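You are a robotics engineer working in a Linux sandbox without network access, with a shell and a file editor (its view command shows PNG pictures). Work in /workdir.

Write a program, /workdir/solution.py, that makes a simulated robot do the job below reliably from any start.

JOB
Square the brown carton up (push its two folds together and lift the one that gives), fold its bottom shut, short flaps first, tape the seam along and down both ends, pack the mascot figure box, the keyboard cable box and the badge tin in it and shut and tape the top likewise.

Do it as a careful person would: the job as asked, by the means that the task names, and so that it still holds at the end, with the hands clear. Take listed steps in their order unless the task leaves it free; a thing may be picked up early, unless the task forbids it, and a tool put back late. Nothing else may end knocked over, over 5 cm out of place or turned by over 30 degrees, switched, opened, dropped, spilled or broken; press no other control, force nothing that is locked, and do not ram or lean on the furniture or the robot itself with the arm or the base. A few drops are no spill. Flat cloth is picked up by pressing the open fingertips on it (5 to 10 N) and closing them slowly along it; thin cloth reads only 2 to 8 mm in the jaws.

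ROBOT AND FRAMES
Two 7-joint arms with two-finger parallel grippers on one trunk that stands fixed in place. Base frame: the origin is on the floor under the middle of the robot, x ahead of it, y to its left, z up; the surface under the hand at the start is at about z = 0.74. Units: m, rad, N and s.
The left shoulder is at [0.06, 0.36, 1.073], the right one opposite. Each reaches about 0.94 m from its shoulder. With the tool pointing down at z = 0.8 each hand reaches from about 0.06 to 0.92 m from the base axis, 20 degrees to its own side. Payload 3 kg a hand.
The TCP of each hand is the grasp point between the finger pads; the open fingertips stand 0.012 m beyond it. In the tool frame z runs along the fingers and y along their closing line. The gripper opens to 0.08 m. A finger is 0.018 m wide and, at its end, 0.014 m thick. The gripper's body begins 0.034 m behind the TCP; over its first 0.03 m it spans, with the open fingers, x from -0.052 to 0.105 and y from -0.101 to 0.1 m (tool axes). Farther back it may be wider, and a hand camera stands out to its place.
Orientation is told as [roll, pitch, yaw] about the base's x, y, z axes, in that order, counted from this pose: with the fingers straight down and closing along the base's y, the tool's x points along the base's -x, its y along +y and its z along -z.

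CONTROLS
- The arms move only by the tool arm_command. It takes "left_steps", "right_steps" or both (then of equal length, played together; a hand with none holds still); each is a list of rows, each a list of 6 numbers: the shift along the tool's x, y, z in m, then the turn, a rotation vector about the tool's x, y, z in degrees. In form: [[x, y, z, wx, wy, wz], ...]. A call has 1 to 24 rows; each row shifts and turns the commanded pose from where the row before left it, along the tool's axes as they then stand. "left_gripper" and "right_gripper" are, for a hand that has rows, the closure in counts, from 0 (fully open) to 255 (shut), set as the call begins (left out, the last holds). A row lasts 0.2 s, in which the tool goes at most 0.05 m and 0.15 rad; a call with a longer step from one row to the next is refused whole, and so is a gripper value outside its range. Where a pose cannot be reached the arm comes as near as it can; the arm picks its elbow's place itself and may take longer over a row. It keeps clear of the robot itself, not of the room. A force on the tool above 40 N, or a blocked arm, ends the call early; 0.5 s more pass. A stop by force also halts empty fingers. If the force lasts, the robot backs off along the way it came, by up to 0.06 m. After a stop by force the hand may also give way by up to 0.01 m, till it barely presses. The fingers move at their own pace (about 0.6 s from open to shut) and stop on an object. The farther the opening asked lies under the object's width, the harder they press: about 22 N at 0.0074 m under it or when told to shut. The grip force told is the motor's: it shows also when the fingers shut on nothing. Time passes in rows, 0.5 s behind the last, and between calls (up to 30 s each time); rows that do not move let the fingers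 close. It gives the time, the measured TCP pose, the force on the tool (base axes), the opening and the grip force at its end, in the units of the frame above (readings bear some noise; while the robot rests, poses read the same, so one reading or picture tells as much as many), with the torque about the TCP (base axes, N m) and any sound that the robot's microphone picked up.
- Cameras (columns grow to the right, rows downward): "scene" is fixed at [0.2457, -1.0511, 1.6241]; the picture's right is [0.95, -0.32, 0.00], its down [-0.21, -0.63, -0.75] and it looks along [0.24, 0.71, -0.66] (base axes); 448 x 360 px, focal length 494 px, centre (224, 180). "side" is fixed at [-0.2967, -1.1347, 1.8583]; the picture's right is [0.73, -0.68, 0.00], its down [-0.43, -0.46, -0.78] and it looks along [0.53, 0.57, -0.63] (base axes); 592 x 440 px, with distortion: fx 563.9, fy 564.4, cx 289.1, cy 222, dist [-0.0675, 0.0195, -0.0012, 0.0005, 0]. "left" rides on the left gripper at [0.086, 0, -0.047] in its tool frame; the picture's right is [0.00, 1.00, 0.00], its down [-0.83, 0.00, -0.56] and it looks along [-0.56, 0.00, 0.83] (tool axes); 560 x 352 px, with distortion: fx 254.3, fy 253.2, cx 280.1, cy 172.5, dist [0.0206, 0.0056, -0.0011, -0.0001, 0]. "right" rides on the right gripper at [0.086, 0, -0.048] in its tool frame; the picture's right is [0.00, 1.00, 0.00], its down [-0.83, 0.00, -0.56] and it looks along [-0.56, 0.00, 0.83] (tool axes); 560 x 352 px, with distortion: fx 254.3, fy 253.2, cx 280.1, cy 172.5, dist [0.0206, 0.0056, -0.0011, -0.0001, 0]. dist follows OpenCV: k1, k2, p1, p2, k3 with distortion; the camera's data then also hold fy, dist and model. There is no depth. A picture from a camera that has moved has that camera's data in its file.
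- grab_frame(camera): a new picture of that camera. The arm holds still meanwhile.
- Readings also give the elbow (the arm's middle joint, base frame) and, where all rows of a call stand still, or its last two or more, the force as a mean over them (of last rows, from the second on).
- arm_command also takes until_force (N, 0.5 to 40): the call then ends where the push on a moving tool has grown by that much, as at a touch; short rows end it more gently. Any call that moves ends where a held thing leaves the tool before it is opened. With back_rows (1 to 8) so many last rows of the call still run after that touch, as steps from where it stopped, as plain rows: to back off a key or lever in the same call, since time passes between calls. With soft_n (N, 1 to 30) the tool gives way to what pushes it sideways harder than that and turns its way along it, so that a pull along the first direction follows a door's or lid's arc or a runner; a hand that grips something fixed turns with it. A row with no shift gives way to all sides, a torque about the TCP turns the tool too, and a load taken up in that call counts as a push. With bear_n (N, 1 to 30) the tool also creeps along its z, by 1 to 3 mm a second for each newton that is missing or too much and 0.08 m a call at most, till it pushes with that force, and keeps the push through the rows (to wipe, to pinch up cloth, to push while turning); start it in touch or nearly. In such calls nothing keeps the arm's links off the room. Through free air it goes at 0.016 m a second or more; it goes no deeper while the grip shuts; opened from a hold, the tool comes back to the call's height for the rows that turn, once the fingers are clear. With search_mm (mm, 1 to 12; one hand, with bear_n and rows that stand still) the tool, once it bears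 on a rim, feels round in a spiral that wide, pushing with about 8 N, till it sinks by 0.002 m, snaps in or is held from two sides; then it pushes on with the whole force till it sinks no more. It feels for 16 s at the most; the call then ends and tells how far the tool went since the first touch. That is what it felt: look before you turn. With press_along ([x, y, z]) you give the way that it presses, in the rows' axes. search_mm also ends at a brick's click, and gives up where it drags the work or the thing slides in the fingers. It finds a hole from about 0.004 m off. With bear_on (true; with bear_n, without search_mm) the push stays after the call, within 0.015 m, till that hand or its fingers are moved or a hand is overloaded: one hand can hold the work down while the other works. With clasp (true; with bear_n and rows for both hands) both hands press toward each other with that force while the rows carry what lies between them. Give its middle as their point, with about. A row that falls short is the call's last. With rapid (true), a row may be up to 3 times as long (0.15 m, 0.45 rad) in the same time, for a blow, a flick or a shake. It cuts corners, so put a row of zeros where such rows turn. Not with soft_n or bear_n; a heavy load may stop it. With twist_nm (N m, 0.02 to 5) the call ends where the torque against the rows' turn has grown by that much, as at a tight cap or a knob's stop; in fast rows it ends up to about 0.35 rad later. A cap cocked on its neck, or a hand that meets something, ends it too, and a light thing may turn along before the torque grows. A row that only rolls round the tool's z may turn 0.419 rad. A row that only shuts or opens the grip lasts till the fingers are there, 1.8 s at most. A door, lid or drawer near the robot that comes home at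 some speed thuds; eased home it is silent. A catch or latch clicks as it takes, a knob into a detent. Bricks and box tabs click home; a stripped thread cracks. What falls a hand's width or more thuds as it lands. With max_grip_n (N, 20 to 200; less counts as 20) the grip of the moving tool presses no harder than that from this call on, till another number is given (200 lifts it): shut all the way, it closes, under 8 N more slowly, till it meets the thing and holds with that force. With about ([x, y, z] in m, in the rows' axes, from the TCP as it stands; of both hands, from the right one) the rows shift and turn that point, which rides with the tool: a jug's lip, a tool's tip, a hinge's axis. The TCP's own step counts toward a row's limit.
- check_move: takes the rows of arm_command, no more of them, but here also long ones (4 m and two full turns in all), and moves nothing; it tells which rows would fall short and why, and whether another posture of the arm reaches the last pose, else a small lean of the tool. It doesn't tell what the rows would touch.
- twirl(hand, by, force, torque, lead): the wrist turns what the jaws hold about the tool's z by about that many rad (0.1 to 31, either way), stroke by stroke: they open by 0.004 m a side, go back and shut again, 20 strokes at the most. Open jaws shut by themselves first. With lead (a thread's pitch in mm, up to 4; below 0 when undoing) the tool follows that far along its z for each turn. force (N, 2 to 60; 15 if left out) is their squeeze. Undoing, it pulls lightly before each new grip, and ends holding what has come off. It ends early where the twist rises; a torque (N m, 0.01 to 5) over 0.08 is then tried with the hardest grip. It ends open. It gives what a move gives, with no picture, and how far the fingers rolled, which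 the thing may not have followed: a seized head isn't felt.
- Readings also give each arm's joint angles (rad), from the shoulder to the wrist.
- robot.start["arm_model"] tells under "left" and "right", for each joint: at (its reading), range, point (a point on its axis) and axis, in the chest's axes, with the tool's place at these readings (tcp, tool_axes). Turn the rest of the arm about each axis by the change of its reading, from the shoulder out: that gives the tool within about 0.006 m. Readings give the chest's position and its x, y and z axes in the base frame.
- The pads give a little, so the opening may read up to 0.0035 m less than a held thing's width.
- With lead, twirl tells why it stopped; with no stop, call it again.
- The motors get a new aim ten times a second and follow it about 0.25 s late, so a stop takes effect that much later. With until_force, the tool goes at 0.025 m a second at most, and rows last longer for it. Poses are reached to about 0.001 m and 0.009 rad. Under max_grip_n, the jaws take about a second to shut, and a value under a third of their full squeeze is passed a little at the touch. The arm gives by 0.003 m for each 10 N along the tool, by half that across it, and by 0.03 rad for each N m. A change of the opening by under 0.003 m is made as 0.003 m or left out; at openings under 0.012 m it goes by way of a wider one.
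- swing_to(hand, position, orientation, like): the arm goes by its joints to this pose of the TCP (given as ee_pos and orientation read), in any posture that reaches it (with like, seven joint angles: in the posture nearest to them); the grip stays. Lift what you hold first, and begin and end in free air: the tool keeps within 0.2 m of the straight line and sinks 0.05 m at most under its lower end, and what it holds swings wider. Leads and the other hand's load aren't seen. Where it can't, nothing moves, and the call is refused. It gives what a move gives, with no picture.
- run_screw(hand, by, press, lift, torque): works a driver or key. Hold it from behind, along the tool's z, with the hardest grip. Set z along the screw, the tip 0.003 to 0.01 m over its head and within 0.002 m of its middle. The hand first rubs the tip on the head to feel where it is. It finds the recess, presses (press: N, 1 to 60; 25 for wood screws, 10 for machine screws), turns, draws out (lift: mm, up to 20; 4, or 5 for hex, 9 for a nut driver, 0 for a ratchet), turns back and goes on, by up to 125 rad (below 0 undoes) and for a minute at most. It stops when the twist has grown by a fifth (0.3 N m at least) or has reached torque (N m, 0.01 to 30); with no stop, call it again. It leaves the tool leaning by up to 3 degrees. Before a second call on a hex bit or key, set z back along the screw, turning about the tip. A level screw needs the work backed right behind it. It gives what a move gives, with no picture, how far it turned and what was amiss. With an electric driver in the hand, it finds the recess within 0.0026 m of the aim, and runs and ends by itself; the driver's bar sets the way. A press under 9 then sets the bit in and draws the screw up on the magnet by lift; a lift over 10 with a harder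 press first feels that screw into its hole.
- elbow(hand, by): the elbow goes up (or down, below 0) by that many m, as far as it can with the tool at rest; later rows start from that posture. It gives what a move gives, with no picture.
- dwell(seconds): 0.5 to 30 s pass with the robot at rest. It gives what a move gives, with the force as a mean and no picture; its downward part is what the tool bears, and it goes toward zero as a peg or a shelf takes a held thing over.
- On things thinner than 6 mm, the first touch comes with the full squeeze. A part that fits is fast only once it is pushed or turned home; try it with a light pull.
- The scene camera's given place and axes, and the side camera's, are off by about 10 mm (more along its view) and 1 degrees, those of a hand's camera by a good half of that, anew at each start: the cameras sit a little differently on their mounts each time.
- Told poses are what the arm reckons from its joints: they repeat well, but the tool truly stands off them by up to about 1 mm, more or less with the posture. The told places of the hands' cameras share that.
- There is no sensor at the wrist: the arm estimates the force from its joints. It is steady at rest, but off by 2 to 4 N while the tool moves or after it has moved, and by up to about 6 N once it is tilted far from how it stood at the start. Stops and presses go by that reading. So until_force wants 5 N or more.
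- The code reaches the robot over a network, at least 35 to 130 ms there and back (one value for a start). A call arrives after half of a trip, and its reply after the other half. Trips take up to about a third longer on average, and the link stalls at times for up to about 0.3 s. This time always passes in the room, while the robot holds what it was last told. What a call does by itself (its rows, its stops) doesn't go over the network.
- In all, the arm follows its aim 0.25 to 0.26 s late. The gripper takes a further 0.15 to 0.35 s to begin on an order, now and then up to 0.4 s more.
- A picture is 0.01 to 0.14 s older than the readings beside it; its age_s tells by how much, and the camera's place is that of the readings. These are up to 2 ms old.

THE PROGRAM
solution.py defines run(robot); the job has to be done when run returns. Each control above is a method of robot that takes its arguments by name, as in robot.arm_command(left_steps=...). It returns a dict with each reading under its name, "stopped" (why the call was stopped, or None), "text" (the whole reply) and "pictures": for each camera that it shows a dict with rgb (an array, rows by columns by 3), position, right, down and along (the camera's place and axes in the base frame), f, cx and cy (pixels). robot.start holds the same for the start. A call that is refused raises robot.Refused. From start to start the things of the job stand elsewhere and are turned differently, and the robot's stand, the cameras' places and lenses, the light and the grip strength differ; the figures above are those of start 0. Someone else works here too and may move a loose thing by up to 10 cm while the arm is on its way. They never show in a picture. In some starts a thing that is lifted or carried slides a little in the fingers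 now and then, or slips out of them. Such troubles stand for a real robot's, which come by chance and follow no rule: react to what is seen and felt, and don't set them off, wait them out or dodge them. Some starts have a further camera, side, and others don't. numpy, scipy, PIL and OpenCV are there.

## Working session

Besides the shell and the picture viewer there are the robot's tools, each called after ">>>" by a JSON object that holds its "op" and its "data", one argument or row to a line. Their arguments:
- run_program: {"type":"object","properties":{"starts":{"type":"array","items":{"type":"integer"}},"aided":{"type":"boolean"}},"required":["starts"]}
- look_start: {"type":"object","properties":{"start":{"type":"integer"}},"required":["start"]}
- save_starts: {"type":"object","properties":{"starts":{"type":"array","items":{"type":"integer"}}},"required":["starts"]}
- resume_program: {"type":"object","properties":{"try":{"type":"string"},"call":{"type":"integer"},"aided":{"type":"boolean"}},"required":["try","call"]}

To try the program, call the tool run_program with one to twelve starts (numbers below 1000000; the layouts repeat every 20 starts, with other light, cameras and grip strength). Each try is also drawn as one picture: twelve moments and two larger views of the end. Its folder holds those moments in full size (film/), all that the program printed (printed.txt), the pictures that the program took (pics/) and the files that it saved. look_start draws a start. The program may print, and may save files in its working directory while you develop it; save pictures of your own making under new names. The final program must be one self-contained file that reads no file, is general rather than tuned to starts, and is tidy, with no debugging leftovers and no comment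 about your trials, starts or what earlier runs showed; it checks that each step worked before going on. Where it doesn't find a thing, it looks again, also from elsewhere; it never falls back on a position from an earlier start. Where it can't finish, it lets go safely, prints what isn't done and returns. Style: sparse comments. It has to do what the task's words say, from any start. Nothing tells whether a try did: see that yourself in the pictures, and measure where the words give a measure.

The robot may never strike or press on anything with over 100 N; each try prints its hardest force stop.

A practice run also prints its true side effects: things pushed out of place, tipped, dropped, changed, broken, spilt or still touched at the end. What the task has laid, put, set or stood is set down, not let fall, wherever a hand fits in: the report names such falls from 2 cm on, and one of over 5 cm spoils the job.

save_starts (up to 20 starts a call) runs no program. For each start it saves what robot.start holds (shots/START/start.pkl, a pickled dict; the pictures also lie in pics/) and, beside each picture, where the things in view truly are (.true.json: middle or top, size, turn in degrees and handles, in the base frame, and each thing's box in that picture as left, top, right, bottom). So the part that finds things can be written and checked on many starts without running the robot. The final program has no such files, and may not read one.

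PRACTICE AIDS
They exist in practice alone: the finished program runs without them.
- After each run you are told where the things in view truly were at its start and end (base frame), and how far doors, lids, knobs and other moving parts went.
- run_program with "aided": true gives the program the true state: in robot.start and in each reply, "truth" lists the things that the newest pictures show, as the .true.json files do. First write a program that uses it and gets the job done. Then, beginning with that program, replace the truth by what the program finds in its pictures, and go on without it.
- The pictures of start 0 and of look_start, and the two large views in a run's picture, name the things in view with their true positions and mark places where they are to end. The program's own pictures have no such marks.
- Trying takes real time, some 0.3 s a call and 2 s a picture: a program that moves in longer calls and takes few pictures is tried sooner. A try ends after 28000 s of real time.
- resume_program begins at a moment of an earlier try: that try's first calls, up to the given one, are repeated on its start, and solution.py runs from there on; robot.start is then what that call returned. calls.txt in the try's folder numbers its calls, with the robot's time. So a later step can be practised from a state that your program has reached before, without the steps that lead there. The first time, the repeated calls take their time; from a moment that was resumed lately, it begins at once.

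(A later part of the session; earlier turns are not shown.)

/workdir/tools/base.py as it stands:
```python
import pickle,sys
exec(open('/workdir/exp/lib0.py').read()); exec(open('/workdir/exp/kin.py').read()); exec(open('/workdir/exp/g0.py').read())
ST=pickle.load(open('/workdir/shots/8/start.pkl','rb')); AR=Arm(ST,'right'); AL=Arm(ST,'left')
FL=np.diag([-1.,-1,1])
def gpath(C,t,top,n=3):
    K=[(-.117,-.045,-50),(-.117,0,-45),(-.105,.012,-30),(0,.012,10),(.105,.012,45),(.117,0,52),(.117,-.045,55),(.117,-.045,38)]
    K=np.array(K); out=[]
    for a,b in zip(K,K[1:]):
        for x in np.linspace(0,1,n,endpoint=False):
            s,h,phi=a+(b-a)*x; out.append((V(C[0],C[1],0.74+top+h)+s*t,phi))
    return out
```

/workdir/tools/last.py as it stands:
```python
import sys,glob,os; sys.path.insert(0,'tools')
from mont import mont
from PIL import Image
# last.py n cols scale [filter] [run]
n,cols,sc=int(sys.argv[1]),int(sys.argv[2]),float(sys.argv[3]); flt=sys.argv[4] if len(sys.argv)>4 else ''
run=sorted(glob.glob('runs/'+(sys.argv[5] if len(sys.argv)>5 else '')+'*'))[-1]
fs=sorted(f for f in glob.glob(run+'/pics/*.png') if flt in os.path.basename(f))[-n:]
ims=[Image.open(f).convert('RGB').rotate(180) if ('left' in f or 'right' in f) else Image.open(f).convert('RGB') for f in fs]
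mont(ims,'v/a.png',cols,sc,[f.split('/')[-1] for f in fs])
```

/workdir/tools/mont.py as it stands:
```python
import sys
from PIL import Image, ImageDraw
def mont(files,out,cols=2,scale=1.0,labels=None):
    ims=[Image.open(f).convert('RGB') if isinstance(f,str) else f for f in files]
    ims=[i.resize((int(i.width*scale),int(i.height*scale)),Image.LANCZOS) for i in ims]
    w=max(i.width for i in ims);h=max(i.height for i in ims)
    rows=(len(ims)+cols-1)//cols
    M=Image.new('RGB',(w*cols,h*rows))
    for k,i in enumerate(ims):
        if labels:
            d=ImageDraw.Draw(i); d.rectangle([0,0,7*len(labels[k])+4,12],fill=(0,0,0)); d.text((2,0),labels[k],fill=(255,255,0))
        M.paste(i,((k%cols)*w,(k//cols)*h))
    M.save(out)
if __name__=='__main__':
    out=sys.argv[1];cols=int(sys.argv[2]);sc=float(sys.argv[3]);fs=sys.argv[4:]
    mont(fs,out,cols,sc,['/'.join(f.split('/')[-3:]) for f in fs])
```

>>> {"op": "run_program", "data": {
  "starts": [0,1,2,3],
  "aided": true
}}

```text
start 0: the program ran to its end; ended at 13 s after 16 calls; force stops 0; side effects: none; picture: runs/047_start0/film.png
truly, at the start (base frame, m): brown carton middle [0.515, -0.175, 0.742], turned -90.0 degrees; mascot figure box middle [0.445, 0.007, 0.767], turned 174.0 degrees; brown carton inside top [0.47, -0.175, 0.818], turned -90.0 degrees; keyboard cable box middle [0.461, 0.1, 0.762], turned 170.0 degrees; badge tin middle [0.477, 0.194, 0.761], turned 170.0 degrees; prize board middle [0.461, 0.1, 0.743], turned 170.0 degrees; brown carton back top flap middle [0.604, -0.325, 0.751], turned to 0.0 degrees (shut 90.0, open 0.0); brown carton back wall middle [0.515, -0.325, 0.751], turned to 178.0 degrees (shut 90.0, open 0.0); brown carton right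 wall middle [0.515, -0.355, 0.744], turned to 2.0 degrees (shut 90.0, open 0.0); brown carton front top flap middle [0.604, -0.175, 0.742], turned to 0.0 degrees (shut 90.0, open 0.0); brown carton left top flap middle [0.6, -0.145, 0.748], turned to 0.0 degrees (shut 90.0, open 0.0); purple lead middle [0.655, 0.295, 0.743]; brown carton left wall middle [0.515, -0.145, 0.748], turned to 2.0 degrees (shut 90.0, open 0.0); brown carton back bottom flap middle [0.426, -0.325, 0.751], turned to 0.0 degrees (shut 90.0, open 0.0); brown carton right bottom flap middle [0.43, -0.355, 0.744], turned to -0.0 degrees (shut 90.0, open 0.0); red tape gun middle [0.535, -0.525, 0.769], turned 10.0 degrees
truly, at the end (base frame, m): brown carton middle [0.515, -0.175, 0.742], turned -90.0 degrees; mascot figure box middle [0.445, 0.007, 0.767], turned 174.0 degrees; brown carton inside top [0.47, -0.175, 0.818], turned -90.0 degrees; keyboard cable box middle [0.461, 0.1, 0.762], turned 170.0 degrees; badge tin middle [0.477, 0.194, 0.761], turned 170.0 degrees; red tape gun middle [0.535, -0.525, 0.769], turned 10.0 degrees; purple lead middle [0.655, 0.295, 0.743]; purple plug middle [0.634, 0.435, 0.745], turned 0.0 degrees; blue lead middle [0.734, 0.295, 0.743]; purple plug middle [0.676, 0.435, 0.745], turned 0.0 degrees; brown carton right top flap middle [0.6, -0.355, 0.744], turned to -0.0 degrees (shut 90.0, open 0.0); purple t-shirt middle [0.763, -0.711, 0.784], its own corners (two of the hem, then the upper outer ends) [[0.755, -0.618, 0.743], [0.781, -0.722, 0.742], [0.634, -0.631, 0.752], [0.822, -0.643, 0.741]], the middle of its top edge [0.731, -0.822, 0.745], 12% lying open; brown carton right wall middle [0.515, -0.355, 0.744], turned to 2.0 degrees (shut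 90.0, open 0.0); blue plug middle [0.714, 0.445, 0.747], turned 0.0 degrees; brown carton back top flap middle [0.604, -0.325, 0.751], turned to 0.0 degrees (shut 90.0, open 0.0); brown carton back wall middle [0.515, -0.325, 0.751], turned to 178.0 degrees (shut 90.0, open 0.0)
truly, parts that move: brown carton back top flap turns from 90 (shut) to 0 (open) degrees: 0 at the start, 0 to 0 on the way, 0 at the end; brown carton back wall turns from 90 (shut) to 0 (open) degrees: 178 at the start, 178 to 178 on the way, 178 at the end; brown carton right wall turns from 90 (shut) to 0 (open) degrees: 2 at the start, 2 to 2 on the way, 2 at the end; brown carton front top flap turns from 90 (shut) to 0 (open) degrees: 0 at the start, 0 to 0 on the way, 0 at the end; brown carton left top flap turns from 90 (shut) to 0 (open) degrees: 0 at the start, 0 to 0 on the way, 0 at the end; brown carton left wall turns from 90 (shut) to 0 (open) degrees: 2 at the start, 2 to 2 on the way, 2 at the end; brown carton back bottom flap turns from 90 (shut) to 0 (open) degrees: 0 at the start, 0 to 0 on the way, 0 at the end; brown carton right bottom flap turns from 90 (shut) to 0 (open) degrees: -0 at the start, -0 to -0 on the way, -0 at the end

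start 1: the program ran to its end; ended at 13 s after 16 calls; force stops 0; side effects: none; picture: runs/047_start1/film.png
truly, at the start (base frame, m): brown carton middle [0.544, -0.041, 0.742], turned -106.0 degrees; mascot figure box middle [0.609, 0.194, 0.767], turned 95.0 degrees; brown carton inside top [0.501, -0.029, 0.818], turned -106.0 degrees; keyboard cable box middle [0.704, 0.196, 0.762], turned 91.0 degrees; badge tin middle [0.799, 0.198, 0.761], turned 91.0 degrees; brown carton back wall middle [0.503, -0.185, 0.751], turned to 178.0 degrees (shut 90.0, open 0.0); brown carton right wall middle [0.494, -0.214, 0.744], turned to 2.0 degrees (shut 90.0, open 0.0); brown carton back top flap middle [0.588, -0.21, 0.751], turned to 0.0 degrees (shut 90.0, open 0.0); brown carton back bottom flap middle [0.417, -0.161, 0.751], turned to 0.0 degrees (shut 90.0, open 0.0); brown carton right top flap middle [0.576, -0.238, 0.744], turned to -0.0 degrees (shut 90.0, open 0.0); brown carton right bottom flap middle [0.413, -0.191, 0.744], turned to -0.0 degrees (shut 90.0, open 0.0); brown carton left wall middle [0.552, -0.012, 0.748], turned to 2.0 degrees (shut 90.0, open 0.0); brown carton front top flap middle [0.629, -0.066, 0.742], turned to 0.0 degrees (shut 90.0, open 0.0); brown carton front bottom flap middle [0.458, -0.017, 0.742], turned to 0.0 degrees (shut 90.0, open 0.0); brown carton left top flap middle [0.634, -0.036, 0.748], turned to 0.0 degrees (shut 90.0, open 0.0); brown carton left bottom flap middle [0.47, 0.011, 0.748], turned to 0.0 degrees (shut 90.0, open 0.0)
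truly, at the end (base frame, m): brown carton middle [0.544, -0.041, 0.742], turned -106.0 degrees; mascot figure box middle [0.609, 0.194, 0.767], turned 95.0 degrees; brown carton inside top [0.501, -0.029, 0.818], turned -106.0 degrees; keyboard cable box middle [0.704, 0.196, 0.762], turned 91.0 degrees; badge tin middle [0.799, 0.198, 0.761], turned 91.0 degrees; red tape gun middle [0.616, -0.411, 0.769], turned 13.0 degrees; prize board middle [0.704, 0.196, 0.743], turned 91.0 degrees; purple lead middle [0.705, 0.395, 0.743]; purple t-shirt middle [0.813, -0.612, 0.784], its own corners (two of the hem, then the upper outer ends) [[0.805, -0.518, 0.743], [0.831, -0.622, 0.742], [0.684, -0.531, 0.752], [0.872, -0.543, 0.741]], the middle of its top edge [0.781, -0.722, 0.745], 12% lying open
truly, parts that move: brown carton back wall turns from 90 (shut) to 0 (open) degrees: 178 at the start, 178 to 178 on the way, 178 at the end; brown carton right wall turns from 90 (shut) to 0 (open) degrees: 2 at the start, 2 to 2 on the way, 2 at the end; brown carton back top flap turns from 90 (shut) to 0 (open) degrees: 0 at the start, 0 to 0 on the way, 0 at the end; brown carton back bottom flap turns from 90 (shut) to 0 (open) degrees: 0 at the start, 0 to 0 on the way, 0 at the end; brown carton right top flap turns from 90 (shut) to 0 (open) degrees: -0 at the start, -0 to -0 on the way, -0 at the end; brown carton right bottom flap turns from 90 (shut) to 0 (open) degrees: -0 at the start, -0 to -0 on the way, -0 at the end; brown carton left wall turns from 90 (shut) to 0 (open) degrees: 2 at the start, 2 to 2 on the way, 2 at the end; brown carton front top flap turns from 90 (shut) to 0 (open) degrees: 0 at the start, 0 to 0 on the way, 0 at the end

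start 2: the program ran to its end; ended at 14 s after 16 calls; force stops 0; side effects: none; picture: runs/047_start2/film.png
truly, at the start (base frame, m): mascot figure box middle [0.322, 0.142, 0.767], turned 88.0 degrees; brown carton inside top [0.37, -0.075, 0.818], turned -90.0 degrees; keyboard cable box middle [0.416, 0.132, 0.762], turned 84.0 degrees; badge tin middle [0.51, 0.122, 0.761], turned 84.0 degrees; purple lead middle [0.555, 0.395, 0.743]; blue lead middle [0.634, 0.395, 0.743]; brown carton back top flap middle [0.504, -0.225, 0.751], turned to 0.0 degrees (shut 90.0, open 0.0); field recorder middle [0.78, 0.285, 0.77], turned -90.0 degrees; carton leaflet middle [0.787, -0.148, 0.873], turned -80.0 degrees; prize board middle [0.416, 0.132, 0.743], turned 84.0 degrees; brown carton back wall middle [0.415, -0.225, 0.751], turned to 178.0 degrees (shut 90.0, open 0.0); brown carton front top flap middle [0.504, -0.075, 0.742], turned to 0.0 degrees (shut 90.0, open 0.0); brown carton right wall middle [0.415, -0.255, 0.744], turned to 2.0 degrees (shut 90.0, open 0.0); headphone amp middle [0.78, 0.415, 0.777], turned -90.0 degrees; brown carton left top flap middle [0.5, -0.045, 0.748], turned to 0.0 degrees (shut 90.0, open 0.0); red tape gun middle [0.434, -0.409, 0.769], turned 17.0 degrees
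truly, at the end (base frame, m): brown carton middle [0.415, -0.075, 0.742], turned -90.0 degrees; mascot figure box middle [0.322, 0.142, 0.767], turned 88.0 degrees; brown carton inside top [0.37, -0.075, 0.818], turned -90.0 degrees; keyboard cable box middle [0.416, 0.132, 0.762], turned 84.0 degrees; badge tin middle [0.51, 0.122, 0.761], turned 84.0 degrees; purple t-shirt middle [0.663, -0.611, 0.784], its own corners (two of the hem, then the upper outer ends) [[0.655, -0.518, 0.743], [0.681, -0.622, 0.742], [0.534, -0.531, 0.752], [0.722, -0.543, 0.741]], the middle of its top edge [0.631, -0.722, 0.745], 12% lying open; purple lead middle [0.555, 0.395, 0.743]; red tape gun middle [0.434, -0.409, 0.769], turned 17.0 degrees; blue lead middle [0.634, 0.395, 0.743]; field recorder middle [0.78, 0.285, 0.77], turned -90.0 degrees; headphone amp middle [0.78, 0.415, 0.777], turned -90.0 degrees
truly, parts that move: brown carton back top flap turns from 90 (shut) to 0 (open) degrees: 0 at the start, 0 to 0 on the way, 0 at the end; brown carton back wall turns from 90 (shut) to 0 (open) degrees: 178 at the start, 178 to 178 on the way, 178 at the end; brown carton front top flap turns from 90 (shut) to 0 (open) degrees: 0 at the start, 0 to 0 on the way, 0 at the end; brown carton right wall turns from 90 (shut) to 0 (open) degrees: 2 at the start, 2 to 2 on the way, 2 at the end; brown carton left top flap turns from 90 (shut) to 0 (open) degrees: 0 at the start, 0 to 0 on the way, 0 at the end; brown carton left wall turns from 90 (shut) to 0 (open) degrees: 2 at the start, 2 to 2 on the way, 2 at the end; brown carton right bottom flap turns from 90 (shut) to 0 (open) degrees: -0 at the start, -0 to -0 on the way, -0 at the end; brown carton back bottom flap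 turns from 90 (shut) to 0 (open) degrees: 0 at the start, 0 to 0 on the way, 0 at the end

start 3: the program ran to its end; ended at 12 s after 16 calls; force stops 0; side effects: none; picture: runs/047_start3/film.png
truly, at the start (base frame, m): brown carton middle [0.493, -0.116, 0.742], turned -69.0 degrees; mascot figure box middle [0.609, 0.124, 0.767], turned -84.0 degrees; brown carton inside top [0.451, -0.132, 0.818], turned -69.0 degrees; keyboard cable box middle [0.514, 0.12, 0.762], turned -88.0 degrees; badge tin middle [0.419, 0.117, 0.761], turned -88.0 degrees; red tape gun middle [0.556, -0.464, 0.769], turned 6.0 degrees; brown carton right wall middle [0.557, -0.284, 0.744], turned to 2.0 degrees (shut 90.0, open 0.0); brown carton back wall middle [0.546, -0.256, 0.751], turned to 178.0 degrees (shut 90.0, open 0.0); brown carton right bottom flap middle [0.478, -0.315, 0.744], turned to -0.0 degrees (shut 90.0, open 0.0); brown carton back bottom flap middle [0.463, -0.288, 0.751], turned to 0.0 degrees (shut 90.0, open 0.0); brown carton back top flap middle [0.629, -0.224, 0.751], turned to 0.0 degrees (shut 90.0, open 0.0); prize board middle [0.514, 0.12, 0.743], turned -88.0 degrees; purple lead middle [0.655, 0.345, 0.743]; brown carton left top flap middle [0.561, -0.058, 0.748], turned to 0.0 degrees (shut 90.0, open 0.0); blue lead middle [0.734, 0.345, 0.743]; brown carton front top flap middle [0.576, -0.084, 0.742], turned to 0.0 degrees (shut 90.0, open 0.0)
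truly, at the end (base frame, m): brown carton middle [0.493, -0.116, 0.742], turned -69.0 degrees; mascot figure box middle [0.609, 0.124, 0.767], turned -84.0 degrees; brown carton inside top [0.451, -0.132, 0.818], turned -69.0 degrees; keyboard cable box middle [0.514, 0.12, 0.762], turned -88.0 degrees; badge tin middle [0.419, 0.117, 0.761], turned -88.0 degrees; red tape gun middle [0.556, -0.464, 0.769], turned 6.0 degrees; purple lead middle [0.655, 0.345, 0.743]; purple t-shirt middle [0.763, -0.661, 0.784], its own corners (two of the hem, then the upper outer ends) [[0.755, -0.568, 0.743], [0.781, -0.672, 0.742], [0.634, -0.581, 0.752], [0.822, -0.593, 0.741]], the middle of its top edge [0.731, -0.772, 0.745], 12% lying open; blue lead middle [0.734, 0.345, 0.743]; prize board middle [0.514, 0.12, 0.743], turned -88.0 degrees; purple plug middle [0.634, 0.485, 0.745], turned 0.0 degrees
truly, parts that move: brown carton right wall turns from 90 (shut) to 0 (open) degrees: 2 at the start, 2 to 2 on the way, 2 at the end; brown carton back wall turns from 90 (shut) to 0 (open) degrees: 178 at the start, 178 to 178 on the way, 178 at the end; brown carton right bottom flap turns from 90 (shut) to 0 (open) degrees: -0 at the start, -0 to -0 on the way, -0 at the end; brown carton back bottom flap turns from 90 (shut) to 0 (open) degrees: 0 at the start, 0 to 0 on the way, 0 at the end; brown carton back top flap turns from 90 (shut) to 0 (open) degrees: 0 at the start, 0 to 0 on the way, 0 at the end; brown carton left top flap turns from 90 (shut) to 0 (open) degrees: 0 at the start, 0 to 0 on the way, 0 at the end; brown carton front top flap turns from 90 (shut) to 0 (open) degrees: 0 at the start, 0 to 0 on the way, 0 at the end; brown carton left wall turns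 from 90 (shut) to 0 (open) degrees: 2 at the start, 2 to 2 on the way, 2 at the end
```

```bash
cd /workdir; ls runs | tail -4; python3 tools/last.py 10 3 0.75
```

```text
047_start0
047_start1
047_start2
047_start3
```

```bash
cd /workdir && ls && ls src exp tools && cat src/base.py && cat src/dev.py src/sv.py exp/s1.py
```

```text
__pycache__
exp
mk.sh
pics
runs
shots
solution.py
src
start0
tools
v
exp:
e1.py
e10.py
e11.py
e12.py
e13.py
e14.py
e15.py
e16.py
e17.py
e18.py
e19.py
e2.py
e20.py
e21.py
e22.py
e23.py
e24.py
e25.py
e26.py
e3.py
e4.py
e5.py
e6.py
e7.py
e8.py
e9.py
f1.py
f2.py
g0.py
kin.py
lib0.py
p1.py
p2.py
p3.py
s1.py

src:
base.py
dev.py
sv.py

tools:
ba0.py
base.py
clear.py
geo.py
last.py
map.py
mont.py
reach.py
reach10.py
reach2.py
reach3.py
reach4.py
reach5.py
reach6.py
reach7.py
reach8.py
reach9.py
"""Squares a flat carton up, shuts and tapes its bottom, packs three things, shuts and tapes its top."""
import cv2
import numpy as np
from scipy.optimize import least_squares
from scipy.spatial.transform import Rotation

X, Y, Z = np.eye(3)
HANDS = ('left', 'right')
SIDE = {'left': 1, 'right': -1}
DOWN = np.diag([-1.0, 1.0, -1.0])
TIP = 0.012
OPEN, SHUT = 0, 255
EASY_POSTURE = (0, 0, 0, 2.2, 0, 1, 0)


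class Trouble(Exception):
    pass


# ---------------------------------------------------------------- geometry

def vec(*values):
    return np.array(values, float)


def unit(v):
    return v / np.linalg.norm(v)


def cos(deg):
    return np.cos(np.radians(deg))


def sin(deg):
    return np.sin(np.radians(deg))


def rot(axis, deg):
    return Rotation.from_rotvec(unit(axis) * np.radians(deg)).as_matrix()


def heading(deg):
    return vec(cos(deg), sin(deg), 0)


def bearing(v):
    return np.degrees(np.arctan2(v[1], v[0]))


def wrap(deg, period=360):
    return (deg + period / 2) % period - period / 2


def frame(z, x=None, y=None):
    z = unit(z)
    x = unit(np.cross(y, z) if x is None else x - z * (x @ z))
    return np.column_stack([x, np.cross(z, x), z])


def down(yaw=0):
    return rot(Z, yaw) @ DOWN


def lean(toward, deg, camera=1):
    """Tool pointing down, its wrist leaning `toward`; the camera on that side (1) or opposite (-1)."""
    return frame(-cos(deg) * Z - sin(deg) * toward, x=camera * (cos(deg) * toward - sin(deg) * Z))


def touching(point, normal, R):
    """Pose in which the fingertips' foremost edge lies on a surface."""
    return point - R @ vec(-0.009 * np.clip(8 * normal @ R[:, 0], -1, 1), 0, TIP), R


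def shifted(pose, by):
    return pose[0] + by, pose[1]


def between(a, b, n):
    turn = Rotation.from_matrix(a[1].T @ b[1]).as_rotvec()
    return [(a[0] + (b[0] - a[0]) * k, a[1] @ Rotation.from_rotvec(turn * k).as_matrix())
            for k in np.arange(1, n + 1) / n]


def ramp(keys, steps):
    """Rows of numbers through the keys, no column changing by more than its step."""
    keys = np.array(keys, float)
    out = [keys[0]]
    for a, b in zip(keys, keys[1:]):
        n = max(1, int(np.ceil(np.max(np.abs(b - a) / steps))))
        out += [a + (b - a) * k / n for k in range(1, n + 1)]
    return out


def counts(opening):
    return int(round(255 * (1 - opening / 0.08)))


# ---------------------------------------------------------------- the arms

class Arms:
    def __init__(self, robot):
        self.robot = robot
        self.now = robot.start
        self.heard = ''
        self.aim = {h: self.pose(h) for h in HANDS}

    def pose(self, hand):
        R = Rotation.from_euler('xyz', self.now[hand + '_orientation']).as_matrix() @ DOWN
        return vec(*self.now[hand + '_ee_pos']), R

    def force(self, hand):
        return vec(*self.now[hand + '_force'])

    def width(self, hand):
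        return self.now[hand + '_width']

    def call(self, name, **args):
        reply = getattr(self.robot, name)(**args)
        if 'left_ee_pos' in reply:
            self.now = reply
        self.heard += str(reply.get('heard', ''))
        return reply

    def rows(self, start, poses):
        out = []
        for (p0, R0), (p1, R1) in zip([start] + poses, poses):
            turn = Rotation.from_matrix(R0.T @ R1).as_rotvec(degrees=True)
            out.append([float(v) for v in np.r_[R0.T @ (p1 - p0), turn]])
        return out

    def move(self, step=0.045, grip=None, must=True, left=None, right=None, **options):
        """Takes the hands together through their poses; tells whether they got to the end."""
        goals = {h: g if isinstance(g, list) else [g] for h, g in zip(HANDS, (left, right)) if g is not None}
        paths = {h: [self.aim[h]] for h in goals}
        for k in range(max(map(len, goals.values()))):
            legs = {h: (paths[h][-1], g[min(k, len(g) - 1)]) for h, g in goals.items()}
            n = max(max(np.linalg.norm(b[0] - a[0]) / step, Rotation.from_matrix(a[1].T @ b[1]).magnitude() / 0.14)
                    for a, b in legs.values())
            for h, (a, b) in legs.items():
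                paths[h] += between(a, b, max(1, int(np.ceil(n - 1e-6))))
        for i in range(1, len(next(iter(paths.values()))), 24):
            args = {h + '_steps': self.rows(p[i - 1], p[i:i + 24]) for h, p in paths.items()}
            args.update({h + '_gripper': g for h, g in (grip or {}).items()})
            reply = self.call('arm_command', **args, **options)
            why = reply['stopped'] or next((k for k in reply if 'out of reach' in k), None)
            for h, p in paths.items():
                self.aim[h] = self.pose(h) if why else p[i:i + 24][-1]
            if why and must:
                raise Trouble(why)
            if why:
                return False
        return True

    def grip(self, **closure):
        self.move(grip=closure, **{h: [self.aim[h]] * 2 for h in closure})

    def shift(self, step=0.045, **by):
        return self.move(step, **{h: shifted(self.aim[h], d) for h, d in by.items()})

    def swing(self, hand, pose, like=EASY_POSTURE):
        angles = Rotation.from_matrix(pose[1] @ DOWN).as_euler('xyz')
        reply = self.call('swing_to', hand=hand, position=[float(v) for v in pose[0]],
                          orientation=[float(v) for v in angles], like=[float(v) for v in like])
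        self.aim[hand] = self.pose(hand) if reply['stopped'] else pose
        if reply['stopped']:
            raise Trouble(reply['stopped'])


# ================================================================ DEV ONLY
import json
np.set_printoptions(precision=3, suppress=True, linewidth=170)
TRUTH = {}
_log = open('truth.jsonl', 'w')
_call = Arms.call
def _take(o, name=''):
    tr = o.get('truth')
    if isinstance(tr, dict): tr = tr.get('things', tr)
    for t in tr or []: TRUTH[t['name']] = dict(t, t=o.get('t'))
    if name == 'grab_frame': _log.write(json.dumps({'t': o.get('t'), 'things': tr}) + '\n'); _log.flush()
def _dev_call(self, name, **args):
    o = _call(self, name, **args); _take(o, name); self.n = getattr(self, 'n', 0) + 1
    return o
Arms.call = _dev_call
def pic(A, *cams):
    for c in cams:
        if c in A.robot.start.get('pictures', {}) or c != 'side':
            try: A.call('grab_frame', camera=c)
            except A.robot.Refused: pass
def T(n): return TRUTH['brown carton' + (' ' + n if n else '')]
def cart():
    s = ' '.join(f"{n[13:].replace(' flap','').replace(' bottom','B').replace(' top','T').replace(' wall','W')}={t['now']:.0f}" for n, t in sorted(TRUTH.items()) if 'now' in t and n.startswith('brown'))
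    c = TRUTH.get('brown carton', {})
    return f"C{c.get('centre')} {c.get('yaw')} {c.get('tilt')} {s}"
def say(A, tag, q=False, c=True):
    print(f"[{tag}] t={A.now['t']:.0f} F", A.force('left').round(), A.force('right').round(), cart() if c else '')
    if q: print('     q', *(vec(*A.now[h + '_joint angles']).round(2) for h in HANDS))
CAMERA_AT = vec(0.086, 0, -0.0475)
CAMERA_AXES = np.column_stack([Y, unit(vec(-0.8264, 0, -0.563)), unit(vec(-0.563, 0, 0.8264))])


def viewing(eye, target, yaw):
    """Tool pose that puts its camera at eye, looking at target, the hand turned by yaw."""
    along = unit(target - eye)
    right = heading(yaw + 90)
    right = unit(right - along * (right @ along))
    R = np.column_stack([right, np.cross(along, right), along]) @ CAMERA_AXES.T
    return eye - R @ CAMERA_AT, R
SURVEY = (((0.36, 0.22, 1.20), (0.60, 0.20), 0), ((0.45, 0.12, 1.16), (0.52, 0.30), 50), ((0.50, 0.24, 1.20), (0.50, 0.20), 0),
          ((0.48, 0.40, 1.16), (0.56, 0.20), -50), ((0.60, 0.42, 1.18), (0.52, 0.16), -100))
def run(robot):
    A = Arms(robot); _take(robot.start)
    A.move(grip={h: OPEN for h in HANDS}, **{h: (vec(*A.aim[h][0][:2], max(1.1, A.aim[h][0][2])), A.aim[h][1]) for h in HANDS})
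    for eye, at, yaw in SURVEY:
        A.move(**{h: viewing(vec(eye[0], s * eye[1] - 0.12 + s * 0.08, eye[2]), vec(at[0], s * at[1] - 0.12 - s * 0.04, 0.74), s * yaw) for h, s in SIDE.items()})
        pic(A, 'left', 'right')
```

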